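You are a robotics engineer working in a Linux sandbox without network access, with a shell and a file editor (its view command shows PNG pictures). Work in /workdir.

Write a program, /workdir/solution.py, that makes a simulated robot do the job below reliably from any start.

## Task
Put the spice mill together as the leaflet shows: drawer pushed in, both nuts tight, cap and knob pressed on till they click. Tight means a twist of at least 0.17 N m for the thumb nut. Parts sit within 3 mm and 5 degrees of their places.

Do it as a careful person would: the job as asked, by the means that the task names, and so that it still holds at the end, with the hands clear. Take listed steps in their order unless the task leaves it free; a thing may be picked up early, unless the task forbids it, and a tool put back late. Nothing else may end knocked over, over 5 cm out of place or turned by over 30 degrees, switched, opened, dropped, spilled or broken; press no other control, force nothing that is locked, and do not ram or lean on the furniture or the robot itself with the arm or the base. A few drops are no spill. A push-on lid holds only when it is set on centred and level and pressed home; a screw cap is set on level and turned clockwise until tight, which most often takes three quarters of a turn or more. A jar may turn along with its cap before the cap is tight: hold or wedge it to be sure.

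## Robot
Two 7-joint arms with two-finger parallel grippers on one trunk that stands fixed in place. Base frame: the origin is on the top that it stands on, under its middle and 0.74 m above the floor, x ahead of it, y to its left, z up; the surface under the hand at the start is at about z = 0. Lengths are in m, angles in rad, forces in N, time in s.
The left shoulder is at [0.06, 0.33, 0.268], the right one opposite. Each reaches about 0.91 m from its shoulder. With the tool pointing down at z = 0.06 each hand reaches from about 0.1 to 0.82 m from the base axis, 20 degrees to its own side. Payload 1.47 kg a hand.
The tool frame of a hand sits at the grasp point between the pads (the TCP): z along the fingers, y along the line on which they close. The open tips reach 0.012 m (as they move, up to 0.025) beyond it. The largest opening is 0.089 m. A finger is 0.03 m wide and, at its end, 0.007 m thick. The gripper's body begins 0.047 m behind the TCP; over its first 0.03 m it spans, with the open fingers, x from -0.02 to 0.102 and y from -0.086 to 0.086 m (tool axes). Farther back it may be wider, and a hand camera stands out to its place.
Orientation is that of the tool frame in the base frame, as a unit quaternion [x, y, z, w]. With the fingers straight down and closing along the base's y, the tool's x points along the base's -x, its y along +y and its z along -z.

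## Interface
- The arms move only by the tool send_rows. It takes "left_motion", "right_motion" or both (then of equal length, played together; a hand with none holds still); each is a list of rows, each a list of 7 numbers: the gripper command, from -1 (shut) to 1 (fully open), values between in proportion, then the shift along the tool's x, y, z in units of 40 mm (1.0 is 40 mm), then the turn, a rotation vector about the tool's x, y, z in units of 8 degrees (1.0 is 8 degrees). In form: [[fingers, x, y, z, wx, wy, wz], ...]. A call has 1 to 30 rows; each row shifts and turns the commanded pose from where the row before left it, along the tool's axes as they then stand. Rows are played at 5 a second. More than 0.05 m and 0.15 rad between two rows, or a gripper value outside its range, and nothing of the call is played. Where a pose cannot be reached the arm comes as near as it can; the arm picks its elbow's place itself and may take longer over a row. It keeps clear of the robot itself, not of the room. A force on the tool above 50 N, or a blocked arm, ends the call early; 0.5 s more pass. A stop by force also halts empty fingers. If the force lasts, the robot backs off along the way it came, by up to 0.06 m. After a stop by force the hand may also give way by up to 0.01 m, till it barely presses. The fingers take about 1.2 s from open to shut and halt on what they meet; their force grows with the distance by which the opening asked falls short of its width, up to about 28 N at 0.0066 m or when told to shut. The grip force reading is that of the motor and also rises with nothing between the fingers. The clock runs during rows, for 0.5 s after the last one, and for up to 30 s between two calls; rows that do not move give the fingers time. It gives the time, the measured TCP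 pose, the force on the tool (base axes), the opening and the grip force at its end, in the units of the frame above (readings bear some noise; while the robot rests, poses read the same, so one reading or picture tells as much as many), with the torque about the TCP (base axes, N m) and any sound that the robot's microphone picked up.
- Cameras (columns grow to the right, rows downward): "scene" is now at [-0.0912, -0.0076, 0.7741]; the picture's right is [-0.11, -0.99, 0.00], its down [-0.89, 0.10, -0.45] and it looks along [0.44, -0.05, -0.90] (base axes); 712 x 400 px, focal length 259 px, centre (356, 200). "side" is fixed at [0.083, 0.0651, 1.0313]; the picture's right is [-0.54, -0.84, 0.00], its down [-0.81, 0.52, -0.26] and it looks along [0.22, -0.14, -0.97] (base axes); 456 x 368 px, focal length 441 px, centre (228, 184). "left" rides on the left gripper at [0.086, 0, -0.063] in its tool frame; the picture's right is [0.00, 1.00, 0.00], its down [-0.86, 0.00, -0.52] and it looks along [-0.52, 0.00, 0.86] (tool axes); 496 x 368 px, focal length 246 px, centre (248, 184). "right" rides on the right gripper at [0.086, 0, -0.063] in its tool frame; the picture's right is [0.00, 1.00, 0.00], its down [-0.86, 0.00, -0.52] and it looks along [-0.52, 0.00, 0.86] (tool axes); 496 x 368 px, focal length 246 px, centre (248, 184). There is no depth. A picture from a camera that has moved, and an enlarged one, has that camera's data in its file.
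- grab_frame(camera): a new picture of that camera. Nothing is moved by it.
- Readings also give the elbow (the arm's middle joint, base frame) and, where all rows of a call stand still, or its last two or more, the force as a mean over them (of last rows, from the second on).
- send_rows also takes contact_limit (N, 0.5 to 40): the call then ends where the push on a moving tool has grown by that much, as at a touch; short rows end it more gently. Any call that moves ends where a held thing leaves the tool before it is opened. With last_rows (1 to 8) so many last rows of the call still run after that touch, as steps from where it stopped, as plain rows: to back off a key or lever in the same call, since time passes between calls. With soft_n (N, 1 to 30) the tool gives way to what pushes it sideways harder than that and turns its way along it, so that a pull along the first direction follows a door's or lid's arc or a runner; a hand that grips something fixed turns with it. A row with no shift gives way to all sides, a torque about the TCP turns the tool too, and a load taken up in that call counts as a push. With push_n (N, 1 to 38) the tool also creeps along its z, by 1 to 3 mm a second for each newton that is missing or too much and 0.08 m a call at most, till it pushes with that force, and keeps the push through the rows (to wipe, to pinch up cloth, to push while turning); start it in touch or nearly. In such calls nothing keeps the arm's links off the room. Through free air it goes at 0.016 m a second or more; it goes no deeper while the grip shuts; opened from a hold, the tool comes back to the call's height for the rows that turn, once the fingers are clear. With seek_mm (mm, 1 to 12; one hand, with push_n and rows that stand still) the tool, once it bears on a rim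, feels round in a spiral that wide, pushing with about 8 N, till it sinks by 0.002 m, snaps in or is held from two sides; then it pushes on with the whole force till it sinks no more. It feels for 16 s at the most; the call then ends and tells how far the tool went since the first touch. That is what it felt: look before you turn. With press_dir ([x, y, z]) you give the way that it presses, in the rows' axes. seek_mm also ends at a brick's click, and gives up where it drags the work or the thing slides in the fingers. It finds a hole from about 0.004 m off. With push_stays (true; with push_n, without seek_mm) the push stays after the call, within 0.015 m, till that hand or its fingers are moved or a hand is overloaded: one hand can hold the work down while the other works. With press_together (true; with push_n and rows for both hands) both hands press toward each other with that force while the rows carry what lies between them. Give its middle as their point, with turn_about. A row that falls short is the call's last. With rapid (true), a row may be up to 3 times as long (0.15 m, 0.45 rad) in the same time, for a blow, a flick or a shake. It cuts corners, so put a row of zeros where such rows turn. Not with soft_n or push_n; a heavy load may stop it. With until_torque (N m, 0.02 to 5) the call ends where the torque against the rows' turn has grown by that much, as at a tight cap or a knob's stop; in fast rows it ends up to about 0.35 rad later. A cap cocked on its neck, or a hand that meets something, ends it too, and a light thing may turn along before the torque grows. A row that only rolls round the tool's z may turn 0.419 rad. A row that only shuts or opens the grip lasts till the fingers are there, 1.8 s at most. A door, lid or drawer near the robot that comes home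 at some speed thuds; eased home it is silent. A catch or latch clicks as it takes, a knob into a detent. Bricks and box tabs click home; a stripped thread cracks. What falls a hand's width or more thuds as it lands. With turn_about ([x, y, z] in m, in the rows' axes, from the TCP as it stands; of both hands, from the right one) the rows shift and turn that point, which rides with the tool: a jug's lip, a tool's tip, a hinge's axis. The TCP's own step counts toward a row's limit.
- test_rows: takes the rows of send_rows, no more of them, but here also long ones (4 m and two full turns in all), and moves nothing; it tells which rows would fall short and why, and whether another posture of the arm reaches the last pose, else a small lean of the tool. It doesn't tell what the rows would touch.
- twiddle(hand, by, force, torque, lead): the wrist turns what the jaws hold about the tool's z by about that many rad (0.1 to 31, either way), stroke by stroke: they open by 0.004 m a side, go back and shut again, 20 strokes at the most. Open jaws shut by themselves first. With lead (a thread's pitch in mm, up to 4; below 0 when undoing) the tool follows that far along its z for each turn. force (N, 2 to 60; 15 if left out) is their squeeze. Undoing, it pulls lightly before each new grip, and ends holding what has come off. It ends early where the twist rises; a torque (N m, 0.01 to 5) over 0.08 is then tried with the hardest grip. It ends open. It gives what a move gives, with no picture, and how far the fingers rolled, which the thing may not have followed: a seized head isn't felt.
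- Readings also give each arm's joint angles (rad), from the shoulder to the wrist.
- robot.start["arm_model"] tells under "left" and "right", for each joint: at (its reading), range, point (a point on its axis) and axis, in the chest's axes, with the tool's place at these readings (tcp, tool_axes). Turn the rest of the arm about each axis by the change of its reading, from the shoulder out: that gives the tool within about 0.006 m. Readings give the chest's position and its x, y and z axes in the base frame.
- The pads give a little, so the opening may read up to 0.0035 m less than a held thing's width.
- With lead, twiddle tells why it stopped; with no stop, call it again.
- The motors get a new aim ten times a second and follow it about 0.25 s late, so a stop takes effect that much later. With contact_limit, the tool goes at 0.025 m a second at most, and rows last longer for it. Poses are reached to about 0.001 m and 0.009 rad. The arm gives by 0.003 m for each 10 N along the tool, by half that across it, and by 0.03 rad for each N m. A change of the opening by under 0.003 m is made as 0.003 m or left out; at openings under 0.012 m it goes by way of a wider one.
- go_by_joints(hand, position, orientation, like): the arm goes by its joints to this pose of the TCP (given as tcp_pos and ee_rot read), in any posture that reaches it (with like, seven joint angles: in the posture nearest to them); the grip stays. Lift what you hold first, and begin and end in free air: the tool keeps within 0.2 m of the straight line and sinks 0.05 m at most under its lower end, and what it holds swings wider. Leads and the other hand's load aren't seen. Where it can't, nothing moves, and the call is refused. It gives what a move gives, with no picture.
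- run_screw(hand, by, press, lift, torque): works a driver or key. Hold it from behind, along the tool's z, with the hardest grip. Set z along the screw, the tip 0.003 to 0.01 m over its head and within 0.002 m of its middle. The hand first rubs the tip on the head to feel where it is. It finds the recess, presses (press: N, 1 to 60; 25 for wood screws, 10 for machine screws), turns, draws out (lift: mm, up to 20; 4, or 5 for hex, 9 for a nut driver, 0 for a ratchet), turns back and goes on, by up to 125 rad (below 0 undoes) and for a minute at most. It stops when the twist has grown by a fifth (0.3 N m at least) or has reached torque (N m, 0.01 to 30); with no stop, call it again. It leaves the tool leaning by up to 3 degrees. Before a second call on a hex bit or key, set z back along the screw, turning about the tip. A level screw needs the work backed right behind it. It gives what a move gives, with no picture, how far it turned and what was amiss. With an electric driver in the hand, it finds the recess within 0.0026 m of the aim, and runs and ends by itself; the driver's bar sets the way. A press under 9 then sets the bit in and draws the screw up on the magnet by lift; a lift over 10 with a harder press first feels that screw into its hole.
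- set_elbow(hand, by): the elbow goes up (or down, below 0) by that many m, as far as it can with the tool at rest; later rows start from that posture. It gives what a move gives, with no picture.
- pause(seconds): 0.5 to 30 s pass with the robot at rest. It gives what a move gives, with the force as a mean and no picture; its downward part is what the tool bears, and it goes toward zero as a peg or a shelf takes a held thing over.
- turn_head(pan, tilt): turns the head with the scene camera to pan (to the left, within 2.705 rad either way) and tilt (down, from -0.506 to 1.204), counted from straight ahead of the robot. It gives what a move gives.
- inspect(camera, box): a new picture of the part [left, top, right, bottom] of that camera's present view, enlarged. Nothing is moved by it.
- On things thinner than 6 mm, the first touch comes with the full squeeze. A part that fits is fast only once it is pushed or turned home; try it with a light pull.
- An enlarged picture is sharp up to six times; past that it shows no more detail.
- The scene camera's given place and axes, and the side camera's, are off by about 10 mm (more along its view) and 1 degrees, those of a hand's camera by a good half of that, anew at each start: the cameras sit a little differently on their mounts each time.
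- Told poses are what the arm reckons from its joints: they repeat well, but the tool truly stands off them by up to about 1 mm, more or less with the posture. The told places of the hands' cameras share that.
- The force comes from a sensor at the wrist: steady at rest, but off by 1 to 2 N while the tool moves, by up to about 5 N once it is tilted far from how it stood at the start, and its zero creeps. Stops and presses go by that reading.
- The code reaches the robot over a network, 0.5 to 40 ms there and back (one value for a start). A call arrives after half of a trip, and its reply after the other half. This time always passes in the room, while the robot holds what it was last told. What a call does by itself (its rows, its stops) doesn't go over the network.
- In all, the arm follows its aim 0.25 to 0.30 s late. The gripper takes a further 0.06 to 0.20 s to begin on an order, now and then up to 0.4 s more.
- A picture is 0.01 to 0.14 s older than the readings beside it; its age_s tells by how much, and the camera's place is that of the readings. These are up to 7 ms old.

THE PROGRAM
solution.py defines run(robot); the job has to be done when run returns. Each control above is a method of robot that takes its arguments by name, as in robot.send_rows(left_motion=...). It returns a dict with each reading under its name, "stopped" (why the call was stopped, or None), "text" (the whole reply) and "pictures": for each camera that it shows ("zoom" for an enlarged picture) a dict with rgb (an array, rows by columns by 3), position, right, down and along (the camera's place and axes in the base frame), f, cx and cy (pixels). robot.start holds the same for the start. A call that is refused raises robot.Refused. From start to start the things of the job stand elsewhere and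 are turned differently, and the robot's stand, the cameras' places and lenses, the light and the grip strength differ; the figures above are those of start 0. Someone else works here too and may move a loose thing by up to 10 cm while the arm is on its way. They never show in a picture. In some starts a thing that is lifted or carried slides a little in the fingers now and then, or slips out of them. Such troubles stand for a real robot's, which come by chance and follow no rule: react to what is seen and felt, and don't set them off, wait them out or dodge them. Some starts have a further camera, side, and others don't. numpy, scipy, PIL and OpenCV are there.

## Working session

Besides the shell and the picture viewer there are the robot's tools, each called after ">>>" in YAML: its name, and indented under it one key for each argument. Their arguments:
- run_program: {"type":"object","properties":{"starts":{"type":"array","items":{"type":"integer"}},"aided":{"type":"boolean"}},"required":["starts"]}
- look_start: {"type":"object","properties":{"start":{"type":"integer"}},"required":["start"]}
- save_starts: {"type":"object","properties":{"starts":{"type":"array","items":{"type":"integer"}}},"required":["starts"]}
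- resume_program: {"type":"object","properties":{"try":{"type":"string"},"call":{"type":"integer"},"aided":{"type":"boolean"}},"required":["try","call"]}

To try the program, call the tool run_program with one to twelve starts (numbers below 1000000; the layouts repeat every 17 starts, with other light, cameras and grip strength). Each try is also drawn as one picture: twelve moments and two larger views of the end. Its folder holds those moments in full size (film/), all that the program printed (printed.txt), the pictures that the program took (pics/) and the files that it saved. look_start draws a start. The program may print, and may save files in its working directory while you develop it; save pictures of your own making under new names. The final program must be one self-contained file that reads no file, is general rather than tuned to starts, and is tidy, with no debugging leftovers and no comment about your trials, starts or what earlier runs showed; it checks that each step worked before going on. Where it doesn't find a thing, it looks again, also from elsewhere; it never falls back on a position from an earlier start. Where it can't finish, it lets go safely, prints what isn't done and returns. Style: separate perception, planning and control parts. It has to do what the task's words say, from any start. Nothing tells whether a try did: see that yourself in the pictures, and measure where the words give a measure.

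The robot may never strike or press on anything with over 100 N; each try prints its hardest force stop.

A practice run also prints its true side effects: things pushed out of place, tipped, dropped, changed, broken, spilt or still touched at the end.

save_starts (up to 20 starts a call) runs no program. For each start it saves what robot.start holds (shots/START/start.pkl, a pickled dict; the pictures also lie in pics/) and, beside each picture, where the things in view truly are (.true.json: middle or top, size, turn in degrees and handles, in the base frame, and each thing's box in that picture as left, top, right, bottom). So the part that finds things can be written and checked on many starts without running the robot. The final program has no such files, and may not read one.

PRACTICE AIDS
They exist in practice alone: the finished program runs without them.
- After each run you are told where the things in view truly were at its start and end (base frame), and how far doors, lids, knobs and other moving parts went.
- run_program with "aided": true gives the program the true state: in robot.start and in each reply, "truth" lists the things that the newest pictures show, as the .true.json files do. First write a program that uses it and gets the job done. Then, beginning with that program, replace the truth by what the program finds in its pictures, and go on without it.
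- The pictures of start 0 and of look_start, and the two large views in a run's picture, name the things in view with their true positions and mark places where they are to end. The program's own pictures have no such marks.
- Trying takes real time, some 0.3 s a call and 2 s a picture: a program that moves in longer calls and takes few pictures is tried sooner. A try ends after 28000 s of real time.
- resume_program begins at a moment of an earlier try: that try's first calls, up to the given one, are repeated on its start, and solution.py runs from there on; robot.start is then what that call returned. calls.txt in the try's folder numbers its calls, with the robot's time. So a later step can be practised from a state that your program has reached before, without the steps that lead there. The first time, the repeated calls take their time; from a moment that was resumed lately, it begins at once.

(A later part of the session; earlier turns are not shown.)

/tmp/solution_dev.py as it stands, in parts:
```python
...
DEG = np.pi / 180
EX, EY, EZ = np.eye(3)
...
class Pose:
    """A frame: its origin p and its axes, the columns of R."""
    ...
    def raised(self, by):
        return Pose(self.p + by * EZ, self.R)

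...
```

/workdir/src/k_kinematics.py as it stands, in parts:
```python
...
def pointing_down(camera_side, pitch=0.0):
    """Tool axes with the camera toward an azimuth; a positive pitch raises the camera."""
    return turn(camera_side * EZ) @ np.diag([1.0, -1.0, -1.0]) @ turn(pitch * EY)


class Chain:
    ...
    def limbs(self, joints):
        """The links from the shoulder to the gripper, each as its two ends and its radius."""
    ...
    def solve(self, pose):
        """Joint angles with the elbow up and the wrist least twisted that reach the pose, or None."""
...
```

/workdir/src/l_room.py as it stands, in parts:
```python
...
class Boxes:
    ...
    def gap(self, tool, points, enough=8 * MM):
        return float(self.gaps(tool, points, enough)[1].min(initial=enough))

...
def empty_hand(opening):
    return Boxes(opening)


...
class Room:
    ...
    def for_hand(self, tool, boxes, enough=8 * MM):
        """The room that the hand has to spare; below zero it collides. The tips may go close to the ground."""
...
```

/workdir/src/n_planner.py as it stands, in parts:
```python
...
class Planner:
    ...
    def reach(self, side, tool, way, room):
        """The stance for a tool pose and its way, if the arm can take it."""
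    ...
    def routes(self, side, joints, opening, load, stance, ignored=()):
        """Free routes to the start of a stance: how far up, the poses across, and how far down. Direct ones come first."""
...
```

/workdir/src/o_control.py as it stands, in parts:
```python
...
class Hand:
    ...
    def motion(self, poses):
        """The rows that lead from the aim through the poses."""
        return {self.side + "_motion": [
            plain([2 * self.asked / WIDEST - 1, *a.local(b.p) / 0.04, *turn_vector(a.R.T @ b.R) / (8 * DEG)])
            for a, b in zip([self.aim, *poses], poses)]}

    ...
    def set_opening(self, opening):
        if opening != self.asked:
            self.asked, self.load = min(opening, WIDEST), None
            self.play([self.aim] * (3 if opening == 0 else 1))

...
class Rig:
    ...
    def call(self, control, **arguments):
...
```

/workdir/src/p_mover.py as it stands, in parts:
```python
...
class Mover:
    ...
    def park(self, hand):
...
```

```bash
cd /workdir && dev/L 043_start9 "start the first nut" 220 | head -150; cat dev/hooks.py
```

```text
[520 774] STEP start the first nut cpu 174
[536 797] examine thumb nut 0.59 at [192. 136.7 22.9] E[1. 0.7 -0.1] merit 19
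[536 797] plan mount w23 take(r t0 az71 o39 [192. 136.7 45.6]) leave(r t0 az134 o35 [383.1 88.1 129.4] roll4.1) c0.9 2.6s
[544 813] confirm thumb nut 0.48 at [191.9 136.2 22.9] E[0.9 0.2 -0.1] len 138 moved [-0.1 -0.5 0.]
[547 820] shut 24.0
[554 826] load thumb nut 0.35 at [382.6 87.8 163.3] E[-1.4 -0.2 0.3] tilt 0.4/1 moved [-0.1 -0. -0.8] [0.1 0. 0.] 1.1s
[556 829] mill 0.67 moved [0.5 -0.7 0.1] E[0.9 0.4 -0.5] dyaw -0.2
[557 832] feel (4, 0.005) free off [0.4 -0. -1.] dF [0.2 0. 0.2]
[558 833] feel (3.0,) touch off [-0.6 -0.1 4.9] dF [-0.9 0.2 0.6]
[564 845] STEP tighten the first nut cpu 180
[564 845] screwing r t0 az134 o35 [383.5 87.5 131.6] roll4.1
[569 854] mill 0.73 moved [0.6 -0.2 -0.3] E[0.5 0.2 -0.5] dyaw 0.5
[572 860] shut 23.5
[573 863] roll 4.11 Mz 0.010 F [-1.3 2.1 0.6] z 130.4 q7 2.66 147.0
[576 869] shut 23.5
[577 872] roll 4.11 Mz 0.000 F [-2. 2. 0.6] z 130.1 q7 2.80 -88.0
[580 877] shut 23.5
[581 880] roll 4.11 Mz 0.000 F [-3.6 -0.1 0.6] z 130.3 q7 2.81 37.0
[584 885] shut 24.0
[585 888] roll 4.11 Mz 0.010 F [-1.7 2.4 0.6] z 130.3 q7 2.80 162.0
[588 894] shut 24.0
[589 896] roll 4.11 Mz 0.000 F [-1.7 2.3 0.5] z 130.9 q7 2.80 -74.0
[592 902] shut 24.0
[593 905] roll 4.11 Mz 0.000 F [-2.1 2.2 0.7] z 130.5 q7 2.80 51.0
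[596 910] shut 24.0
[597 913] roll 4.11 Mz 0.000 F [-1. 3.5 0.6] z 130.3 q7 2.80 176.0
[600 919] shut 24.0
[601 922] roll 4.11 Mz 0.000 F [-2.3 2.1 0.6] z 131.1 q7 2.81 -60.0
[604 928] shut 23.5
[605 930] STOP stopped in row 6 (right hand): the torque grew by the amount asked; the commanded pose is now the measured one
[605 930] roll 4.11 Mz -0.100 F [-0.8 -0.6 0.4] z 130.9 q7 0.51 -160.0
[609 935] shut 23.5
[610 936] roll 0.14 Mz 0.150 F [-0.3 -0.3 0.5] z 131.8 q7 -1.18 -167.0
[611 937] roll 0.14 Mz 0.220 F [0.1 -0.1 0.5] z 131.8 q7 -1.04 -174.0
[627 956] mill 0.65 moved [0. -0.4 -0.2] E[0.6 -0.1 -0.5] dyaw 0.3 1.0s
[627 956] inspect thumb nut 0.81 case-frame [-73.8 0.7 84.7] E[1.3 -0.3 0.7] tilt 0.8/0
[627 956] STEP start the second nut cpu 184
[643 975] examine thumb nut 0.66 at [261.6 -73. 22.9] E[0.6 -1. -0.1] merit 26
[643 975] plan mount w23 take(r t0 az160 o39 [261.6 -73. 45.6]) leave(r t0 az133 o35 [380.5 -61.1 129.4] roll4.3) c1.0 5.6s
[649 988] confirm thumb nut 0.45 at [262. -72.8 22.9] E[1. -0.8 -0.1] len 138 moved [0.3 0.3 0.]
[652 994] shut 23.5
[656 999] STOP stopped in row 4 (right hand): the held thing left the tool; the commanded pose is now the measured one
[656 999] PRINT Trying to start the second nut: the thumb nut slipped out of the fingers.
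[696 1036] examine thumb nut 0.80 at [326.1 -149.9 25.4] E[0.1 0.1 1.4] tilt 92.4/92 merit 25
[696 1036] plan shift w23 take(l t64 az41 o31 [305.1 -150.6 42.9]) leave(l t25 az30 o39 [414.9 278.6 44.8]) c5.2 3.4s
[701 1045] TEST 20 left hand would fall short: row 16, 17, 18, 19, 20 (row 16: the arm would meet the other arm; short by 0.044 m and 0.087 rad; another posture of the arm reaches the last pose)
[702 1045] TEST 20 left hand would fall short: row 16, 17, 18, 19, 20 (row 16: the arm would meet the other arm; short by 0.037 m and 0.087 rad; another posture of the arm reaches the last pose)
[703 1045] TEST 20 left hand would fall short: row 16, 17, 18, 19, 20 (row 16: the arm would meet the other arm; short by 0.034 m and 0.105 rad; another posture of the arm reaches the last pose)
[704 1045] TEST 22 left hand would fall short: row 17, 18, 19, 20, 21, 22 (row 17: the arm would meet the other arm; short by 0.017 m and 0.105 rad; another posture of the arm reaches the last pose)
[705 1045] TEST 21 left hand would fall short: row 17, 18, 19, 20, 21 (row 17: the arm would meet the other arm; short by 0.004 m and 0.017 rad; another posture of the arm reaches the last pose)
[705 1045] NOROUTE left [-0.2, -0.72, -0.28, 2.18, -0.19, 1.66, -0.44] -> [1.47, 0.45, 0.01, 2.06, -1.27, 1.22, 2.75] l t64 az41 o31 [305.1 -150.6 42.9]
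[706 1045] TEST 20 left hand would fall short: row 16, 17, 18, 19, 20 (row 16: the arm would meet the other arm; short by 0.044 m and 0.087 rad; another posture of the arm reaches the last pose)
[707 1045] TEST 20 left hand would fall short: row 16, 17, 18, 19, 20 (row 16: the arm would meet the other arm; short by 0.037 m and 0.087 rad; another posture of the arm reaches the last pose)
[708 1045] TEST 20 left hand would fall short: row 16, 17, 18, 19, 20 (row 16: the arm would meet the other arm; short by 0.034 m and 0.105 rad; another posture of the arm reaches the last pose)
[709 1045] TEST 22 left hand would fall short: row 17, 18, 19, 20, 21, 22 (row 17: the arm would meet the other arm; short by 0.017 m and 0.105 rad; another posture of the arm reaches the last pose)
[710 1045] TEST 21 left hand would fall short: row 17, 18, 19, 20, 21 (row 17: the arm would meet the other arm; short by 0.004 m and 0.017 rad; another posture of the arm reaches the last pose)
[710 1045] NOROUTE left [-0.2, -0.72, -0.28, 2.18, -0.19, 1.66, -0.44] -> [1.47, 0.45, 0.01, 2.06, -1.27, 1.22, 2.75] l t64 az41 o31 [305.1 -150.6 42.9]
[710 1045] PRINT Trying to start the second nut: there is no free way for the arm.
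[747 1073] examine thumb nut 0.78 at [326.1 -150. 25.5] E[0.1 -0. 1.5] tilt 92.8/92 merit 25
[747 1073] plan shift w23 take(r t50 az32 o39 [309.3 -148.9 46.8]) leave(r t30 az0 o39 [433.2 -375. 32.9]) c5.7 2.5s
[747 1073] shut 0.0 -132.0
[750 1082] STOP stopped in row 5 (right hand): the arm was blocked (arm near the robot's body); the commanded pose is now the measured one
[750 1082] PRINT Trying to start the second nut: stopped in row 5 (right hand): the arm was blocked (arm near the robot's body); the commanded pose is now the measured one.
[792 1116] examine thumb nut 0.80 at [326.2 -149.9 25.5] E[0.2 0.1 1.5] tilt 92.5/92 merit 25
[792 1116] plan shift w23 take(l t18 az-164 o39 [307.4 -155.3 42.2]) leave(l t60 az-60 o39 [289. -199.5 47.2]) c5.8 1.9s
[803 1134] confirm thumb nut 0.30 at [326. -149.7 25.5] E[-0. 0.3 1.5] tilt 92.5/92 len 139 moved [-0.2 0.1 0.]
[803 1134] PRINT Trying to start the second nut: the thumb nut is no longer where it was.
[810 1146] PRINT Not done: start the second nut; tighten the second nut; put the setting wheel on; put the crank on; put the cap on; press the cap till it clicks; put the knob on; press the knob till it clicks
[810 1146] END cpu 214
import builtins, pickle, time as _time, os as _os, traceback as _tb
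_log=open("log.txt","w"); _S={'t':0,'n':0,'truth':{},'job':None,'k':0}
np.set_printoptions(precision=1,suppress=True,linewidth=200); cv2.setNumThreads(1)
def log(*a): builtins.print(f"[{_S['n']} {_S['t']:.0f}]",*a,file=_log,flush=True)
def print(*a): builtins.print(*a); log('PRINT',*a)
_K={'mill drawer':DRAWER,'cone spindle':SPINDLE,'burr ring':RING,'mill hopper':HOPPER,'thumb nut':NUT,'setting wheel':WHEEL,'mill crank':CRANK,'spindle cap':CAP,'crank knob':KNOB,'spice mill case':CASE,'spice mill board':CUTTING_BOARD,'spice mill leaflet':LEAFLET}
def _err(th):
    c=[t for t in _S['truth'].get(th.kind.name,[])]
    if not c: return ''
    t=min(c,key=lambda t:norm(th.middle-t['centre']))
    return f"E{(th.middle-t['centre'])*1000}"+(f" tilt {th.pose.tilt/DEG:.1f}/{t['tilt']}" if th.pose.tilt>.004 or t['tilt'] else '')+(f" yaw {t['yaw']}" if th.kind is SPINDLE else '' if th.kind.is_round else f" dyaw {wrap(th.pose.yaw-t['yaw']*DEG,np.pi if th.kind in(HOPPER,CUTTING_BOARD) else 2*np.pi)/DEG:.1f}")
def _draw(v,things,name):
    im=(255*np.clip(v.rgb.astype(np.float32)/255.,0,1)**.7).astype(np.uint8).copy()
    for t in things:
        P=t.pose(t.mesh.outline(t.pose.local(v.pose.p),t.mesh.samples)[0])
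        if len(P): 
            for p in np.clip(v.project(P[v.meets(P,[o for o in things if o is not t])[0]>-.0015]),-9999,9999): cv2.circle(im,(int(p[0]*16),int(p[1]*16)),12,(255,0,255),-1,cv2.LINE_AA,4)
    _S['k']+=1; cv2.imwrite(f"v{_S['n']:04d}_{_S['k']%10}_{name.replace(' ','')}.jpg",im[:,:,::-1])
def _wrap(owner,name,after):
    f=owner[name] if isinstance(owner,dict) else getattr(owner,name)
    def g(*a,**k):
        t0=_time.process_time(); r=f(*a,**k); after(r,_time.process_time()-t0,*a,**k); return r
    owner.__setitem__(name,g) if isinstance(owner,dict) else setattr(owner,name,g)
def _call(r,dt,rig,control,**k):
    _S['n']+=1; _S['t']=r.get('time',_S['t']); new={}
    for t in r.get('truth') or []:
        if t['name'] in _K: new.setdefault(_K[t['name']].name,[]).append(t)
    _S['truth'].update(new)
    if _S.get('verbose') and control=='send_rows':
        h=rig.hands['left' if 'left_motion' in k else 'right']; log('      rows',len(k[h.side+'_motion']),h.pose.p*1000,'F',h.force,'M',np.round(h.torque,2).tolist(),f'q7 {h.joints[6]:.2f}')
    if control=='test_rows' and 'fall short' in r['text']: log('  TEST',len(*k.values()),r['text'][:300].replace('\n',' '))
    if r.get('heard'): log('  HEARD',r['heard'])
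    if r.get('stopped') and 'force on the tool changed' not in r['stopped']: log('  STOP',r['stopped'][:150])
_wrap(Rig,'call',_call)
G=globals(); TRIES=int(CONFIG.get('tries',TRIES))
def _dump(name,*obj): pickle.dump(_pack(obj),open(f"d{_S['n']:04d}_{name}.pkl",'wb'))
def _pack(o):
    if isinstance(o,Kind): return ('K',o.name)
    if isinstance(o,Pose): return ('P',o.p,o.R)
    if isinstance(o,Thing): return ('T',o.kind.name if o.kind and o.kind.name in _KN else (o.mesh.points,o.mesh.faces,o.mesh.materials),o.pose.p,o.pose.R)
    if isinstance(o,View): return ('V',vars(o.camera).copy(),_pack(o.told),o.focal,o.centre,cv2.imencode('.png',o.rgb)[1],_pack(o.body[:1]))
    if isinstance(o,(list,tuple)): return ['L']+[_pack(x) for x in o]
    return o
_KN={k.name:k for k in [*_K.values(),REST]}
def _unpack(o):
    if isinstance(o,list): return [_unpack(x) for x in o[1:]]
    if isinstance(o,tuple):
        if o[0]=='K': return _KN[o[1]]
        if o[0]=='P': return Pose(*o[1:])
        if o[0]=='T': return Thing.of(_KN[o[1]],Pose(*o[2:])) if isinstance(o[1],str) else Thing(Mesh(o[1]),Pose(*o[2:]))
        if o[0]=='V': c=Camera(0,0); vars(c).update(o[1]); return View(c,_unpack(o[2]),o[3],o[4],cv2.imdecode(o[5],1),_unpack(o[6]))
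    return o
def _show(tag,th,views,others,r,dt,extra=''):
    log(f'  {tag} {th.kind.name} {r:.2f} at {th.middle*1000}',_err(th),extra,f'{dt:.1f}s')
    for v in views: _draw(v,[th],tag+th.kind.name)
_wrap(G,'calibrate_on_fingers',lambda r,dt,cam,s:(log(f'  fingers {r:.2f}',cam.correction*1000,f'{dt:.1f}s'),[_draw(v,[f],'fingers') for f,v in s]))
_rp=refit_part
def refit_part(th,views,others):
    t0=_time.process_time(); _dump('part',th,views,others); r=_rp(th,views,others); _show('examine',th,views,others,r,_time.process_time()-t0,f'merit {merit(th,views,others):.0f}'); return r
_rl=refit_load
def refit_load(th,tool,view,others):
    t0=_time.process_time(); _dump('load',th,tool,view,others); b=tool.inverse()*th.pose; m=b(th.mesh.middle); r=_rl(th,tool,view,others); a=tool.inverse()*th.pose
    _show('load',th,[view],others,r,_time.process_time()-t0,f'moved {(a(th.mesh.middle)-m)*1000} {b.step_to(a)[3:]/DEG}'); return r
_rm=refit_mill
def refit_mill(m,views,others):
    t0=_time.process_time(); _dump('mill',m,views,others); b=m.pose; r=_rm(m,views,others); e=_err(Thing.of(CASE,m.pose))
    log(f'  mill {r:.2f} moved',b.step_to(m.pose)[[0,1,5]]*[1000,1000,1/DEG],e,f'{_time.process_time()-t0:.1f}s')
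    for v in views: _draw(v,[m],'mill')
    return r
_wrap(G,'find_part',lambda r,dt,kind,views,others,*a:log('  find',kind.name,*((f'{agreement(r,views,others)[0]:.2f} at',r.middle*1000,_err(r)) if r else ['NONE']),f'{dt:.1f}s'))
_wrap(Hand,'look',lambda r,dt,*a:_S.setdefault('views',[]).append(r) or _S['views'].__delitem__(slice(0,-2)))
_wrap(G,'unevenness',lambda r,dt,v,f:log(f'    uneven {r:.3f} frontal {unit(v.pose.p-f.p)@f.R[:,2]:.2f}'))
_cf=Lookout.confirm
def _confirm(self,hand,th):
    m=th.middle
    try: _cf(self,hand,th)
    finally: v=_S['views'][-1:]; a=agreement(th,v,self.scene.things); _show('confirm',th,v,[],a[0],0,f'len {a[1]*1000:.0f} moved {(th.middle-m)*1000}')
Lookout.confirm=_confirm
def _im(r,dt,self,*parts):
    for th in parts: log(f'  inspect {th.kind.name} {r:.2f} case-frame',self.scene.case.pose.local(th.pose.p)*1000,_err(th))
    for v in _S['views']: _draw(v,parts,'inspect')
_wrap(Lookout,'inspect_mill',_im)
def _st(s): return f"{s.side[0]} t{180-s.tool.tilt/DEG:.0f} az{s.tool.yaw/DEG:.0f} o{(s.opening or 0)*1000:.0f} {s.tool.p*1000}"+(f' roll{s.roll:.1f}' if hasattr(s,'roll') else '')
def _tr(tag): return lambda r,dt,self,th,*a:log(' ',tag,th.kind.name,f'w{r.grasp.width*1000:.0f} take({_st(r.take)}) leave({_st(r.leave)}) c{r.cost:.1f}' if r else None,f'{dt:.1f}s')
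_wrap(Planner,'at_a_pinch',lambda r,dt,self,plan:log('  plan',f'{"mount" if r.mounts else "shift"} w{r.grasp.width*1000:.0f} take({_st(r.take)}) leave({_st(r.leave)}) c{r.cost:.1f}' if r else None,f'{dt:.1f}s'))
for _n in('screwing','pinching','gripping','turning_case'): _wrap(Planner,_n,(lambda n:lambda r,dt,*a,**k:log(' ',n,r and _st(r),f'{dt:.1f}s'))(_n))
def _go(r,dt,self,hand,stance):
    if not r: log('  NOROUTE',hand.side,np.round(hand.joints,2).tolist(),'->',np.round(stance.joints,2).tolist(),_st(stance)); _dump('route',hand.side,hand.joints,stance.joints,stance.start,self.scene.things[3:],hand.load)
    elif np.abs(hand.joints-stance.joints).max()>float(CONFIG.get('drift',.3)): log('  DRIFT',np.round(hand.joints,2).tolist(),'wanted',np.round(stance.joints,2).tolist(),_st(stance))
_wrap(Mover,'go',_go)
_fe=Hand.feel
def _feel(self,target,*a,**k):
    f0=self.force; r=_fe(self,target,*a,**k)
    if r or norm(self.pose.p-target.p)>.001: log('    feel',a,'touch' if r else 'free','off',(self.pose.p-target.p)*1000,'dF',self.force-f0)
    return r
Hand.feel=_feel
_wrap(Hand,'set_opening',lambda r,dt,h,o:o==0 and log(f'    shut {h.opening*1000:.1f}',*[t['yaw'] for t in _S['truth'].get('spindle',[]) if h.opening<.011]))
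_wrap(Hand,'roll',lambda r,dt,h,a,*x,**k:(k or x) and log(f'    roll {a:.2f} Mz {h.torque[2]:.3f} F',h.force,f'z {h.pose.p[2]*1000:.1f} q7 {h.joints[6]:.2f}',*[t['yaw'] for t in _S['truth'].get('thumb nut',[]) if norm((t['centre']-h.pose.p)[:2])<.01]))
_at=Job.attempt
def _attempt(self,name,*a):
    if _S.get('skip'):
        if name!=_S['skip']: return True
        _S['skip']=None
    sc=self.scene; log('STEP',name,f'cpu {_time.process_time():.0f}')
    pickle.dump(dict(name=name,n=_S['n'],start={k:v for k,v in _S['start'].items() if k!='truth'},scene=_pack([sc.fixed[3:],sc.mill,sc.loose]),head=vars(self.rig.head),sounds=self.rig.sounds,busy=self.planner.busy,hands={s:(vars(h.camera),_pack(h.aim),h.asked) for s,h in self.rig.hands.items()}),open(f"state{_S['n']:04d}.pkl",'wb'))
    _S['verbose']='verbose' in CONFIG and any(v in name for v in CONFIG['verbose'].split(','))
    if name==CONFIG.get('stop'): raise SystemExit
    r=_at(self,name,*a)
    if name.startswith('look') and r:
        for t in sc.fixed[3:]+sc.mill: log('  ',t.kind.name,t.pose.p*1000,_err(t))
    return r
Job.attempt=_attempt
def run(robot):
    start=robot.start; st=None
    if start['time']>0:
        st=pickle.load(open(CONFIG['resume'],'rb'))
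        class Proxy:
            def __getattr__(s,n): return st['start'] if n=='start' else getattr(robot,n)
        _S.update(start=st['start'],n=st['n'],skip=st['name'],t=start['time']); job=Job(Proxy()); sc=job.scene
        f,sc.mill,sc.loose=_unpack(st['scene']); sc.fixed+=f; vars(job.rig.head).update(st['head']); job.rig.sounds=st['sounds']; job.planner.busy=st['busy']; job.lookout.is_set_up=True
        for s,h in job.rig.hands.items(): c,a,h.asked=st['hands'][s]; vars(h.camera).update(c); h.aim=_unpack(a); h.read(start)
    else: _S['start']=start; job=Job(robot)
    try: (G[CONFIG['main']](job) if 'main' in CONFIG else job.run())
    except SystemExit: pass
    except Exception: log(_tb.format_exc()); raise
    log('END',f'cpu {_time.process_time():.0f}')
```

```bash
cd /workdir && dev/L 043_start4 "put the drawer in" 200 | awk '/STEP push the drawer/{exit} 1' | head -70; echo ------; dev/L 043_start2 "put the hopper on" 260 | head -24; ls dev; sed -n 745,752p runs/043_start9/calls.txt | cut -c1-300
```

```text
[81 92] STEP put the drawer in cpu 48
[91 132] examine drawer 0.50 at [266.3 -334.5 31.2] E[2.3 2.5 1.2] tilt 12.8/9 dyaw -1.6 merit 28
[91 132] plan mount w80 take(r t26 az-62 o89 [269.5 -349.9 53.6]) leave(r t15 az-179 o89 [298.8 13. 68.8]) c3.1 5.3s
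[105 158] examine thumb nut 0.63 at [204.6 24.4 22.9] E[-0.4 0.4 -0.1] merit 27
[105 158] plan shift w23 take(l t0 az-66 o39 [204.6 24.4 45.6]) leave(l t0 az0 o39 [430. 405. 33.7]) c0.8 1.9s
[111 165] confirm thumb nut 0.77 at [204.5 24.7 22.9] E[-0.5 0.7 -0.1] len 135 moved [-0.1 0.3 0.]
[114 172] shut 23.7
[134 198] confirm drawer 0.41 at [265.9 -334.4 30.7] E[1.9 2.6 0.7] tilt 13.7/9 dyaw -2.2 len 967 moved [-0.3 0. -0.5]
[137 205] shut 80.4
[146 220] load drawer 0.50 at [247.7 12.4 79.5] E[1.7 -0.6 -3.5] tilt 0.4/6 dyaw -1.3 moved [1.2 -0. 4.6] [-0.3 -0. 0.1] 1.1s
[148 222] mill 0.56 moved [2.4 -0.1 -0.5] E[2.6 -0.1 -0.5] dyaw -0.8
[149 224] feel (4, 0.005) free off [-1. 0.7 -0.2] dF [0.1 -0.3 0.2]
[150 227] feel (4,) touch off [-52.3 -0.2 -0.5] dF [-1.2 0.6 0.2]
[153 229] feel (4,) touch off [-52.4 -0.3 0.1] dF [-1.3 0.8 0.1]
[156 232] feel (4,) touch off [-52.5 0.5 -0.1] dF [-1.4 0.4 -0.1]
[159 235] feel (4,) touch off [-52.4 -0.4 -0.2] dF [-1. 0.5 0.4]
[162 238] feel (4,) touch off [-52.2 -1. 0.3] dF [-1.2 0.2 -0.1]
[164 240] feel (4,) free off [-0.6 1.1 0.3] dF [0.2 0.2 0.2]
[165 241] feel (4,) touch off [-52.6 0.8 -0.2] dF [-1. 0. -0.2]
[168 244] feel (4,) touch off [-52.2 -0.5 0.2] dF [-0.7 -0.3 0.6]
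[171 247] feel (4,) touch off [-52.2 0.5 -0.1] dF [-1.3 0.3 0.1]
[173 248] feel (4,) free off [-0.5 -0.9 0.6] dF [-0.1 0.1 0.1]
[174 250] feel (4,) touch off [-52.3 -0.6 -0.1] dF [-1.1 0.3 0.5]
[177 253] feel (4,) touch off [-52.2 -0.5 -0.1] dF [-1.3 0.4 0.]
[180 256] feel (4,) touch off [-52.3 -0. 0.8] dF [-0.9 0.5 0.1]
[183 258] feel (4,) touch off [-52.3 0.1 -0.4] dF [-0.8 0.2 0.1]
[186 261] feel (4,) touch off [-52.2 -0.3 -0.4] dF [-0.8 0.5 -0.1]
[188 263] feel (4,) free off [-0.3 0.3 1.] dF [0.2 0.1 -0.2]
[189 264] feel (4,) touch off [-52.7 0.1 0.4] dF [-1. -0.1 0.3]
[192 267] feel (4,) touch off [-52.4 -0.1 0.4] dF [-0.9 0.1 0.]
[201 274] load drawer 0.50 at [247.6 12. 79.5] E[1.6 -1. -3.5] tilt 0.5/6 dyaw -1.4 moved [-0.2 -0. -0.4] [0. -0.2 0.]
[203 276] mill 0.80 moved [0. 0.2 0.1] E[2.6 0.1 -0.5] dyaw -0.7
[205 280] feel (4,) touch off [-52. -0.2 -0.7] dF [-0.9 0. -0.6]
[208 283] feel (4,) touch off [-52.3 -0.2 0.7] dF [-1.1 0. -0.1]
[211 286] feel (4,) touch off [-52.3 -0.2 -0.7] dF [-0.9 0.3 0.1]
[213 288] feel (4,) free off [0.5 -0.1 1.] dF [0. -0.3 -0.2]
[214 289] feel (4,) touch off [-52.2 -0.6 0.6] dF [-1.1 0.5 -0.1]
[217 292] feel (4,) touch off [-52.1 0.5 -0.2] dF [-1.1 0.2 0.]
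[220 294] feel (4,) touch off [-52.3 -0.4 0.] dF [-0.6 -0.1 0.4]
[223 297] feel (4,) touch off [-52.1 -0.2 -0.4] dF [-1.1 -0.1 -0.2]
[226 300] feel (4,) touch off [-52.3 -0.2 -0.2] dF [-0.7 0. 0.1]
[229 303] feel (4,) touch off [-52.2 -1. -0.1] dF [-1. 0.1 -0.2]
[231 305] feel (4,) free off [0.2 0.3 1.6] dF [0. 0. -0.2]
[232 306] feel (4,) touch off [-52. -0.3 0.5] dF [-0.8 -0.1 0.1]
[235 309] feel (4,) touch off [-52.1 -0.4 -0.2] dF [-0.8 0.4 0.1]
[238 312] feel (4,) touch off [-52.5 -0.3 0.8] dF [-0.7 0. 0.2]
[241 315] feel (4,) touch off [-52.3 0.4 -0.8] dF [-0.9 0.2 0.7]
[244 318] feel (4,) touch off [-52.7 -0. -0.1] dF [-0.4 0.1 0.5]
[247 320] feel (4,) touch off [-52.8 -0.2 0.] dF [-0.7 0.1 0.]
[256 328] load drawer 0.48 at [247.4 12.1 80.2] E[1.4 -0.9 -3.8] tilt 0.3/6 dyaw -1.0 moved [-0.2 -0.2 -0.4] [1. -0. 0.2]
[258 330] mill 0.70 moved [-0.1 0. -0.] E[2.5 0.1 -0.5] dyaw -0.8
[260 334] feel (4,) touch off [-51.8 -0.4 -0.1] dF [-0.9 -0.2 0.2]
[263 337] feel (4,) touch off [-52.3 -0.4 -0.2] dF [-0.7 0.2 0.]
[266 340] feel (4,) touch off [-52. -0.1 -0.] dF [-0.7 0.3 0.1]
[269 343] feel (4,) touch off [-52. -0.4 -0.2] dF [-0.2 0.3 0.]
[272 346] feel (4,) touch off [-52. -0.7 -0.] dF [-0.8 -0.2 0.2]
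[274 348] feel (4,) free off [-0. 1.2 0.9] dF [0. 0.2 0.2]
[275 349] feel (4,) touch off [-52. 1. 0.1] dF [-0.4 -0.6 -0.2]
[278 352] feel (4,) touch off [-52.4 -0.6 0.3] dF [-0.6 0.2 -0.2]
[281 355] feel (4,) touch off [-52.4 -0.4 -0.7] dF [-0.5 -0.1 0.1]
[283 356] feel (4,) free off [-0.2 0.6 1.4] dF [0.1 0. -0.2]
[284 358] feel (4,) touch off [-52.5 0.7 0.] dF [-0.9 -0.1 -0.1]
[286 359] feel (4,) free off [-0. -0.3 1.3] dF [-0.1 0. -0.2]
[287 361] feel (4,) touch off [-52. -0.4 0.6] dF [-1.3 -0.1 0.1]
[290 364] feel (4,) touch off [-51.8 -0.3 -0.1] dF [-0.7 0.5 0.3]
[293 366] feel (4,) touch off [-52.2 -0.5 0.4] dF [-0.8 0.3 0.4]
[296 369] feel (4,) touch off [-52.4 -0.3 -0.4] dF [-0.6 -0.1 -0.2]
[299 372] feel (4,) touch off [-52.5 -0.1 -0.] dF [-0.4 0.2 0.1]
[302 375] feel (4,) touch off [-52.2 -0.3 -0.2] dF [-0.7 0. 0.5]
[302 375] PRINT Trying to put the drawer in: the drawer does not go into its place.
------
[362 580] STEP put the hopper on cpu 115
[374 594] examine hopper 0.73 at [168.5 193.4 37.7] E[-0.5 -0.6 -0.3] dyaw -0.4 merit 54
[374 594] plan mount w23 take(r t15 az62 o31 [168.5 193.5 76.3]) leave(r t15 az-31 o31 [333.5 -41.7 154.3]) c2.0 9.9s
[380 609] TEST 19 right hand would fall short: row 15, 16 (row 15: the arm would meet the other arm; short by 0.008 m and 0.0 rad; another posture of the arm reaches the last pose)
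[381 609] TEST 19 right hand would fall short: row 15, 16 (row 15: the arm would meet the other arm; short by 0.021 m and 0.017 rad; another posture of the arm reaches the last pose)
[382 609] TEST 19 right hand would fall short: row 15, 16 (row 15: the arm would meet the other arm; short by 0.008 m and 0.017 rad; another posture of the arm reaches the last pose)
[383 609] TEST 19 right hand would fall short: row 15, 16 (row 15: the arm would meet the other arm; short by 0.01 m and 0.017 rad; another posture of the arm reaches the last pose)
[384 609] TEST 20 right hand would fall short: row 16, 17 (row 16: the arm would meet the other arm; short by 0.007 m and 0.017 rad; another posture of the arm reaches the last pose)
[384 609] NOROUTE right [-0.23, -0.72, -0.27, 2.19, -0.18, 1.65, -0.45] -> [1.36, 0.16, 0.02, 2.17, -0.15, 0.57, 0.43] r t15 az62 o31 [168.5 193.5 76.3]
[385 609] TEST 19 right hand would fall short: row 15, 16 (row 15: the arm would meet the other arm; short by 0.008 m and 0.0 rad; another posture of the arm reaches the last pose)
[386 609] TEST 19 right hand would fall short: row 15, 16 (row 15: the arm would meet the other arm; short by 0.021 m and 0.017 rad; another posture of the arm reaches the last pose)
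[387 609] TEST 19 right hand would fall short: row 15, 16 (row 15: the arm would meet the other arm; short by 0.008 m and 0.017 rad; another posture of the arm reaches the last pose)
[388 609] TEST 19 right hand would fall short: row 15, 16 (row 15: the arm would meet the other arm; short by 0.01 m and 0.017 rad; another posture of the arm reaches the last pose)
[389 609] TEST 20 right hand would fall short: row 16, 17 (row 16: the arm would meet the other arm; short by 0.007 m and 0.017 rad; another posture of the arm reaches the last pose)
[389 609] NOROUTE right [-0.23, -0.72, -0.27, 2.19, -0.18, 1.65, -0.45] -> [1.36, 0.16, 0.02, 2.17, -0.15, 0.57, 0.43] r t15 az62 o31 [168.5 193.5 76.3]
[389 609] PRINT Trying to put the hopper on: there is no free way for the arm.
[430 645] examine hopper 0.59 at [168.8 193.4 37.7] E[-0.2 -0.6 -0.3] dyaw -0.4 merit 54 1.6s
[430 645] plan mount w23 take(r t15 az-58 o31 [168.7 193.5 76.3]) leave(r t15 az29 o31 [333.2 -41.7 154.3]) c1.7 2.2s
[435 661] DRIFT [-1.23, -0.24, 2.52, 2.08, 0.49, 0.74, 1.98] wanted [1.34, 0.19, -0.03, 2.09, 0.31, 0.7, 2.11] r t15 az-58 o31 [168.7 193.5 76.3]
[437 662] confirm hopper 0.74 at [168.3 194.2 37.6] E[-0.7 0.2 -0.4] dyaw -0.5 len 1073 moved [-0.5 0.8 -0.]
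[440 669] shut 22.0
[445 676] DRIFT [-1.26, 0.13, 2.09, 1.92, -0.03, 1.54, 0.35] wanted [0.77, -0.06, -0.0, 1.92, 0.07, 1.54, 0.26] r t15 az29 o31 [333.2 -41.7 154.3]
[447 676] load hopper 0.71 at [332.3 -41.8 245.6] E[-1.7 0.2 -0.4] tilt 0.5/0 dyaw 0.0 moved [-0.7 -0.3 -0.2] [-0.1 -0.5 -0.]
[449 678] mill 0.70 moved [-2.4 -1.2 -0.1] E[-2. -0.8 -0.6] dyaw -0.2
L
a.txt
b.txt
base0.py
base1.py
boot
boot.pkl
boot.py
build.py
col.pkl
col.py
colS.pkl
common.py
corr.pkl
corr_007_start0.pkl
corr_007_start17.pkl
dd.py
dims.py
e1.py
e10.py
e11.py
e2.py
e3.py
e4.py
e5.py
e6.py
e7.py
e8.py
e9.py
ed.py
exp1.py
exp2.py
exp3.py
exp4.py
exp5.py
exp6.py
exp7.py
exp8.py
fitcase.py
fitdims.py
fitfing.py
fitparts.py
hand0.py
hooks.py
loads.py
maps.py
mk.sh
mont.py
p.prof
par.sh
parts.py
plan.py
surv.py
t.py
t2.py
vis.py
why.py
745 1072.3 s go_by_joints
746 1073.3 s pause
747 1073.3 s inspect
748 1076.5 s test_rows
749 1080.7 s send_rows
750 1082.0 s send_rows
751 1082.1 s test_rows
752 1087.1 s send_rows
```

```bash
cd /workdir && grep -h "TEST" runs/03[3-9]*/log.txt runs/043*/log.txt | sed -E 's/.*\(row [0-9]+: //; s/;.*//' | sort | uniq -c; grep -h "confirm" runs/03[3-9]*/log.txt runs/043*/log.txt | sed -E 's/ +/ /g' | awk '{for(i=1;i<=NF;i++) if($i=="at"){print $(i-1), $0; break}}' | sort -n | head -30 | cut -c1-170; cat dev/dd.py; cat dev/plan.py
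```

```text
      2 joint 6, 7 at its end (1 is at the shoulder)
     12 joint 7 at its end (1 is at the shoulder)
     43 the arm would meet the other arm
     34 the arm would meet the robot's body
0.28 [1007 1452] confirm cap 0.28 at [ 178.7 -148. 12.3] E[-0.3 0. 2.3] tilt 117.2/90 len 66 moved [ 0.1 -0.1 -0.1] 0.0s
0.28 [191 253] confirm cap 0.28 at [188.8 -13.4 19.9] E[ 0.8 0.6 -0.1] len 88 moved [ 0.1 -0.2 0. ] 0.0s
0.30 [803 1134] confirm thumb nut 0.30 at [ 326. -149.7 25.5] E[-0. 0.3 1.5] tilt 92.5/92 len 139 moved [-0.2 0.1 0. ] 0.0s
0.32 [104 168] confirm drawer 0.32 at [ 190. -401.9 30.9] E[-2. -5.9 1.9] tilt 4.9/9 dyaw -1.2 len 937 moved [-0.2 -0.5 0. ] 0.0s
0.41 [134 198] confirm drawer 0.41 at [ 265.9 -334.4 30.7] E[1.9 2.6 0.7] tilt 13.7/9 dyaw -2.2 len 967 moved [-0.3 0. -0.5] 0.0s
0.42 [1252 1408] confirm drawer 0.42 at [ 219.1 -302. 32.9] E[1.1 1. 1.9] tilt 0.0/9 dyaw 0.5 len 994 moved [-0.4 -0.4 0. ] 0.0s
0.45 [649 988] confirm thumb nut 0.45 at [262. -72.8 22.9] E[ 1. -0.8 -0.1] len 138 moved [0.3 0.3 0. ] 0.0s
0.46 [592 1069] confirm knob 0.46 at [ 80.8 243.4 14.6] E[-1.2 -0.6 1.6] tilt 79.0/80 len 165 moved [-0.3 0.5 0.3] 0.0s
0.47 [1268 1442] confirm drawer 0.47 at [ 217.8 -299.6 32.9] E[1.8 0.4 1.9] tilt 0.0/10 dyaw 0.3 len 938 moved [ 0.3 -0.8 -0. ] 0.0s
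0.47 [92 194] confirm thumb nut 0.47 at [212.4 -88.2 22.9] E[ 0.4 -0.2 -0.1] len 138 moved [-0.5 -0.6 -0. ] 0.0s
0.48 [544 813] confirm thumb nut 0.48 at [191.9 136.2 22.9] E[ 0.9 0.2 -0.1] len 138 moved [-0.1 -0.5 0. ] 0.0s
0.48 [640 1153] confirm knob 0.48 at [ 80.9 243.6 14.3] E[-1.1 -0.4 1.3] tilt 79.2/80 len 164 moved [-0.2 0.3 0.2] 0.0s
0.48 [656 1181] confirm knob 0.48 at [ 80.7 243.5 14.2] E[-1.3 -0.5 1.2] tilt 79.1/80 len 165 moved [-0.3 0.2 0.3] 0.0s
0.49 [559 794] confirm thumb nut 0.49 at [191.5 136.3 22.9] E[ 0.5 0.3 -0.1] len 137 moved [ 0.2 -0.5 0. ] 0.0s
0.49 [624 1125] confirm knob 0.49 at [ 80.6 243.3 14.6] E[-1.4 -0.7 1.6] tilt 79.4/80 len 165 moved [-0.3 0.4 0.3] 0.0s
0.49 [688 1239] confirm knob 0.49 at [ 80.6 243.4 14.7] E[-1.4 -0.6 1.7] tilt 78.8/80 len 165 moved [-0.3 0.3 0.2] 0.0s
0.50 [274 425] confirm spindle 0.50 at [520.3 434.7 10.1] E[-0.7 -0.3 -0.9] tilt 98.6/98 yaw -80.0 len 297 moved [ 0.3 -0.2 -0.5] 0.0s
0.50 [327 490] confirm spindle 0.50 at [524.8 439.7 10.4] E[-1.2 -0.3 -0.6] tilt 99.1/98 yaw -36.0 len 296 moved [ 0.2 0. -0.2] 0.0s
0.50 [672 1210] confirm knob 0.50 at [ 80.8 243.4 14.6] E[-1.2 -0.6 1.6] tilt 79.0/80 len 164 moved [-0.3 0.4 0.3] 0.0s
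0.52 [501 642] confirm spindle 0.52 at [456.6 106.4 19.7] E[-1.4 1.4 0.7] tilt 101.1/102 yaw 59.0 len 310 moved [ 0.2 0.4 -0.1] 0.0s
0.52 [608 1098] confirm knob 0.52 at [ 80.7 243.3 14.6] E[-1.3 -0.7 1.6] tilt 79.5/80 len 164 moved [-0.3 0.4 0.3] 0.0s
0.54 [142 217] confirm drawer 0.54 at [ 264.3 -336.4 30.9] E[0.3 0.6 0.9] tilt 6.2/9 dyaw 2.6 len 948 moved [ 0.2 0.3 -0.1] 0.0s
0.54 [380 496] confirm spindle 0.54 at [516.7 -86.2 43.6] E[ 0.7 0.8 -0.4] tilt 49.7/50 yaw -100.0 len 291 moved [0.2 0.2 0.2] 0.0s
0.57 [148 240] confirm thumb nut 0.57 at [211.9 -88.5 22.9] E[-0.1 -0.5 -0.1] len 138 moved [-0.3 -0.5 -0. ] 0.0s
0.58 [327 436] confirm spindle 0.58 at [516.1 -86.4 44.3] E[0.1 0.6 0.3] tilt 49.3/49 yaw -100.0 len 301 moved [-0. 0.3 0.2] 0.0s
0.59 [61 139] confirm drawer 0.59 at [ 191.9 -395.7 28.5] E[-0.1 0.3 -0.5] tilt 8.9/9 dyaw 0.5 len 788 moved [ 1.1 -0.2 0.2] 0.0s
0.60 [708 1100] confirm crank 0.60 at [ 349.4 -311.3 24.2] E[-0.6 0.7 -0.8] tilt 14.1/14 dyaw 0.9 len 350 moved [ 0.5 -0.5 -0.5] 0.0s
0.62 [143 227] confirm thumb nut 0.62 at [ 223.2 -209. 22.9] E[ 0.2 -0. -0.1] len 135 moved [-0.3 0.7 0. ] 0.0s
0.62 [286 422] confirm spindle 0.62 at [385.7 449.5 10.5] E[ 0.7 -0.5 -0.5] tilt 98.0/98 yaw -55.0 len 306 moved [ 0.1 -0.4 -0. ] 0.0s
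0.62 [296 417] confirm spindle 0.62 at [450.8 253.7 19.5] E[-1.2 0.7 -0.5] tilt 101.2/101 yaw -32.0 len 305 moved [-0.3 0.2 0.1] 0.0s
"""load the current sources with the dump helpers"""
import glob,os,pickle,sys,time
os.environ["OPENBLAS_NUM_THREADS"]="1"
for f in sorted(glob.glob('/workdir/src/*.py')): exec(compile(open(f).read(),f,'exec'))
_h=open('/workdir/dev/hooks.py').read()
_K={'mill drawer':DRAWER,'cone spindle':SPINDLE,'burr ring':RING,'mill hopper':HOPPER,'thumb nut':NUT,'setting wheel':WHEEL,'mill crank':CRANK,'spindle cap':CAP,'crank knob':KNOB,'spice mill case':CASE,'spice mill board':CUTTING_BOARD,'spice mill leaflet':LEAFLET}
exec(_h[_h.index('def _pack'):_h.index('def _show')])
np.set_printoptions(precision=1,suppress=True,linewidth=200)
def load(p): return _unpack(pickle.load(open(p,'rb')))
def draw(v,things,gamma=.7):
    im=(255*np.clip(v.rgb.astype(np.float32)/255.,0,1)**gamma).astype(np.uint8).copy()
    for t in things:
        P=t.pose(t.mesh.outline(t.pose.local(v.pose.p),t.mesh.samples)[0])
        for p in np.clip(v.project(P),-9999,9999): cv2.circle(im,(int(p[0]*16),int(p[1]*16)),12,(255,0,255),-1,cv2.LINE_AA,4)
    return im
def sheet(ims,name,cols=4,w=400):
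    ims=[cv2.resize(i,(w,int(w*368/496)),interpolation=cv2.INTER_AREA) for i in ims]
    while len(ims)%cols: ims.append(ims[0]*0)
    cv2.imwrite(name,np.vstack([np.hstack(ims[i:i+cols]) for i in range(0,len(ims),cols)])[:,:,::-1])
from boot import *
K={k.name:k for k in KIND.values()}; K['rest']=REST
def scene_of(l):
    sc=Scene()
    for n,p,R in pickle.load(open(f'/workdir/dev/boot/s{l}.pkl','rb')):
        t=Thing.of(K[n],Pose(p,R)); (sc.mill if t.kind is CASE else sc.loose if t.kind.tips else sc.fixed).append(t)
    T=ds(l)[1]
    for t in sc.fixed[3:]: t.pose.p[2]=t.kind.floor
    sc.case.pose.p[2]=.012
    if l in(6,8):
        sc.loose=[t for t in sc.loose if t.kind is KNOB and l==8]
        for c in T:
            k=KIND[c['name']]
            if k.tips and not(k is KNOB and l==8): t=Thing.of(k,Pose(R=turn(c['yaw']*DEG*EZ)@turn(c['tilt']*DEG*EX*0))); t.pose.p=np.array(c['centre'])-t.pose.R@t.mesh.middle; sc.loose.append(t)
    for t in sc.loose:
        c=min([x for x in T if KIND[x['name']] is t.kind],key=lambda x:norm(t.middle-x['centre']))
        if judge(t,T)[0]>8 or c['tilt']<1:
            t.pose=Pose(R=turn(c['yaw']*DEG*EZ)@turn(c['tilt']*DEG*EX)); t.pose.p=np.array(c['centre'])-t.pose.R@t.mesh.middle
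    for t in sc.loose: t.pose=t.pose.raised(max(0,np.percentile(ground(t.cloud,sc.fixed)-t.cloud[:,2],99)))
    return sc
def top(sc,extra=(),k=520):
    im=np.full((int(.66*k),int(1.1*k),3),255,np.uint8); px=lambda P:np.c_[(.55-P[:,1])*k,(.62-P[:,0])*k].astype(np.int32)
    for t in sc.things:
        col=(225,215,190) if t.kind is CUTTING_BOARD else (170,170,170) if t in sc.fixed else (60,110,60) if t in sc.mill else {DRAWER:(150,100,40),NUT:(200,160,0),CAP:(220,0,0),KNOB:(220,120,60),WHEEL:(255,220,0),HOPPER:(0,130,130)}.get(t.kind,(50,50,160))
        P=px(t.pose(t.mesh.points))
        for f in t.mesh.faces: cv2.fillConvexPoly(im,P[f],col)
    for tool,boxes in extra:
        for c in tool(boxes.corners): cv2.polylines(im,[cv2.convexHull(px(c))],True,(255,0,255),1)
    return im
def desc(tr):
    a,b=tr.take,tr.leave
    return f"{a.side[0]} w{tr.grasp.width*1000:.0f} take(t{180-a.tool.tilt/DEG:.0f} az{a.tool.yaw/DEG:.0f} o{a.opening*1000:.0f}) leave(t{180-b.tool.tilt/DEG:.0f} az{b.tool.yaw/DEG:.0f} o{b.opening*1000:.0f}) c{tr.cost:.1f}"
def run(l):
    sc=scene_of(l); P=Planner(CH,sc); t00=time.time(); print('== layout',l,'case',sc.case.pose.p[:2],round(sc.case.pose.yaw/DEG))
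    def timed(tag,f,*a):
        t0=time.time(); r=f(*a); dt=time.time()-t0
        if V or not r or dt>8 or tag[0]!='m' or (isinstance(r,Transfer) and r.grasp and (r.cost>3.5 or not r.mounts)): print('  ',tag,desc(r) if isinstance(r,Transfer) else (r and 'ok'),f'{dt:.1f}s',flush=True)
        return r
    def do(t,tr):
        if not any(P.routes(tr.take.side,tr.take.joints,tr.grasp.width,tr.grasp.load(t.kind),tr.leave,[t])): print('     NO ROUTE',t.kind.name,desc(tr))
        t.pose=tr.leave.tool*tr.grasp.pose.inverse()
    def clear(sweep,keep=None,also=()):
        for b in P.in_the_way(sweep,[t for t in sc.loose if t is not keep]):
            tr=timed('clear '+b.kind.name,P.shifting,b,True,[*sweep,*also]) or timed('clear lying '+b.kind.name,P.shifting,b,False,[*sweep,*also])
            if tr: do(b,tr)
    if not P.drawer_can_go_in(sc.case.pose):
        st=timed('turn',P.turning_case)
        if not st: return
        clear(st.sweep); sc.move_mill(st.sweep[-1][0]*st.grasp.pose.inverse()); print('   case now',sc.case.pose.p[:2],round(sc.case.pose.yaw/DEG),st.side)
    for seat in SEATS:
        t=next(x for x in sc.loose if x.kind is seat.kind); n=seat.kind.name
        for k in range(4):
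            timed('mview '+n,P.viewpoint,t,[])
            tr=timed('mount '+n+f' {t.pose.tilt/DEG:.0f}',P.next_move,t,seat)
            if not tr: break
            if tr.mounts:
                clear(P.sweep(tr.leave,tr.grasp.load(t.kind)),t,P.sweep(tr.take)); do(t,tr); break
            do(t,tr); t.pose=t.pose.raised((ground(t.cloud,sc.fixed)-t.cloud[:,2]).max()); print('      shifted to',t.middle)
        else: print('     FAILED',n)
        P.leeway=0; sc.loose.remove(t); t.pose=sc.case.pose*level(seat.place); sc.mill.append(t)
        if seat.kind is DRAWER: timed('mpush',P.pushing,t.pose(DRAWER_KNOB-.045*EY))
        if seat.kind is NUT: timed('mscrew',P.screwing,seat,t)
    s=timed('mpinch',P.pinching,sc.first(CRANK),sc.first(KNOB)); print('   pinch',s and (np.round(s.joints,1).tolist(),P.has_route(s)),'total',round(time.time()-t00),flush=True)
V=len(sys.argv)==2
if __name__=='__main__':
    for l in map(int,sys.argv[1:]): run(l)
```

```bash
cd /workdir && ls runs/043_start3/state*.pkl | head -4 && cat > dev/exp9.py <<'EOF'
def probe(job):
    P,rig=job.planner,job.rig
    for h in rig.hands.values(): job.mover.park(h)
    sc=job.scene; sc.loose=[]; sc.mill=[]; sc.fixed=sc.fixed[:3]
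    rooms=P.rooms(sc.things); rnd=np.random.default_rng(1); out=[]
    t0=_time.time()
    for opening in (0.045,0.088):
      for h in rig.hands.values(): h.set_opening(opening)
      n=0
      while n<(420 if opening<.05 else 160):
        side=['left','right'][rnd.integers(2)]; h=rig.hands[side]
        p=np.array([rnd.uniform(-0.02,.34),rnd.uniform(-.45,.45),rnd.uniform(.03,.14)])
        R=pointing_down(rnd.uniform(-np.pi,np.pi),rnd.uniform(-35,68)*DEG)
        tool=Pose(p,R); room=rooms[side]
        g=room.for_hand(tool,empty_hand(opening),.08)
        if g<0: continue
        st=P.reach(side,tool,[.015*EZ,.04*EZ,.075*EZ],room)
        if not st: continue
        q=h.chain.solve(tool)
        balls=np.vstack([np.linspace(np.r_[a,r],np.r_[b,r],6) for a,b,r in h.chain.limbs(q)[3:]])
        ga=(room.tree.query(balls[:,:3])[0]-balls[:,3]).min()
        gh=empty_hand(opening).gap(tool,room.points,.08)
        if min(ga,gh)>.06: continue
        r=next(P.routes(side,h.joints,opening,None,st),None)
        if not r: continue
        up,across,down=r
        poses=[h.aim.raised(up), *across[::-len(across) // 18][::-1], *st.poses[::-1]]
        txt=rig.call('test_rows',**h.motion(poses))['text']
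        out.append((side,opening,tool.p,tool.R,q,len(poses),txt,ga,gh)); n+=1
      pickle.dump((out,{s:h.joints for s,h in rig.hands.items()}),open('probe.pkl','wb'))
EOF
python3 dev/build.py resume=$(ls /workdir/runs/043_start3/state*.pkl | sed -n 2p) main=probe +exp9.py; cat dev/build.py
```

```text
runs/043_start3/state0000.pkl
runs/043_start3/state0100.pkl
runs/043_start3/state0209.pkl
runs/043_start3/state0243.pkl
2913 lines
"""build.py [final] [key=value ...] [+extra.py]"""
import glob,sys
src='\n\n\n'.join('\n'.join(l for l in open(f).read().rstrip('\n').split('\n') if not l.endswith('# DEV')) for f in sorted(glob.glob('/workdir/src/*.py')))+'\n'
if 'final' not in sys.argv:
    src='import os\nos.environ["OPENBLAS_NUM_THREADS"]="1"\n'+src+'CONFIG='+repr(dict(a.split('=',1) for a in sys.argv[1:] if '=' in a))+'\n'+open('/workdir/dev/hooks.py').read()+''.join(open('/workdir/dev/'+a[1:]).read() for a in sys.argv if a[0]=='+')
compile(src,'solution.py','exec'); open('/workdir/solution.py','w').write(src); print(src.count('\n'),'lines')
```

>>> resume_program:
  try: "043_start3"
  call: 100
  aided: true

```text
start 3: the program ran to its end; ended at 198 s after 588 calls; force stops 0; side effects: none; picture: runs/044_start3/film.png
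truly, at the start (base frame, m): spice mill case middle [0.38, 0.02, 0.058], turned -90.0 degrees; mill drawer middle [0.223, -0.314, 0.033], turned -117.0 degrees; cone spindle middle [0.461, 0.231, 0.067], turned -165.0 degrees; burr ring middle [0.386, 0.372, 0.024], turned 17.0 degrees; mill hopper middle [0.193, 0.147, 0.038], turned -180.0 degrees; setting wheel middle [0.46, 0.158, 0.016], turned 151.0 degrees; mill crank middle [0.429, -0.258, 0.025], turned -77.0 degrees; thumb nut middle [0.359, -0.17, 0.023], turned 3.0 degrees; thumb nut middle [0.283, 0.046, 0.023], turned 28.0 degrees; spindle cap middle [0.249, -0.019, 0.02], turned -6.0 degrees; crank knob middle [0.082, 0.244, 0.013], turned 93.0 degrees; spice mill board middle [0.33, 0.02, 0.011], turned -90.0 degrees; spice mill leaflet middle [0.61, 0.021, 0.133], turned -91.0 degrees
truly, at the end (base frame, m): spice mill case middle [0.38, 0.02, 0.058], turned -90.0 degrees; mill drawer middle [0.223, -0.314, 0.033], turned -117.0 degrees; cone spindle middle [0.461, 0.231, 0.067], turned -165.0 degrees; burr ring middle [0.386, 0.372, 0.024], turned 17.0 degrees; mill hopper middle [0.193, 0.147, 0.038], turned -180.0 degrees; setting wheel middle [0.46, 0.158, 0.016], turned 151.0 degrees; mill crank middle [0.429, -0.258, 0.025], turned -77.0 degrees; thumb nut middle [0.359, -0.17, 0.023], turned 3.0 degrees; thumb nut middle [0.283, 0.046, 0.023], turned 28.0 degrees; spindle cap middle [0.249, -0.019, 0.02], turned -6.0 degrees; crank knob middle [0.082, 0.244, 0.013], turned 93.0 degrees
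```

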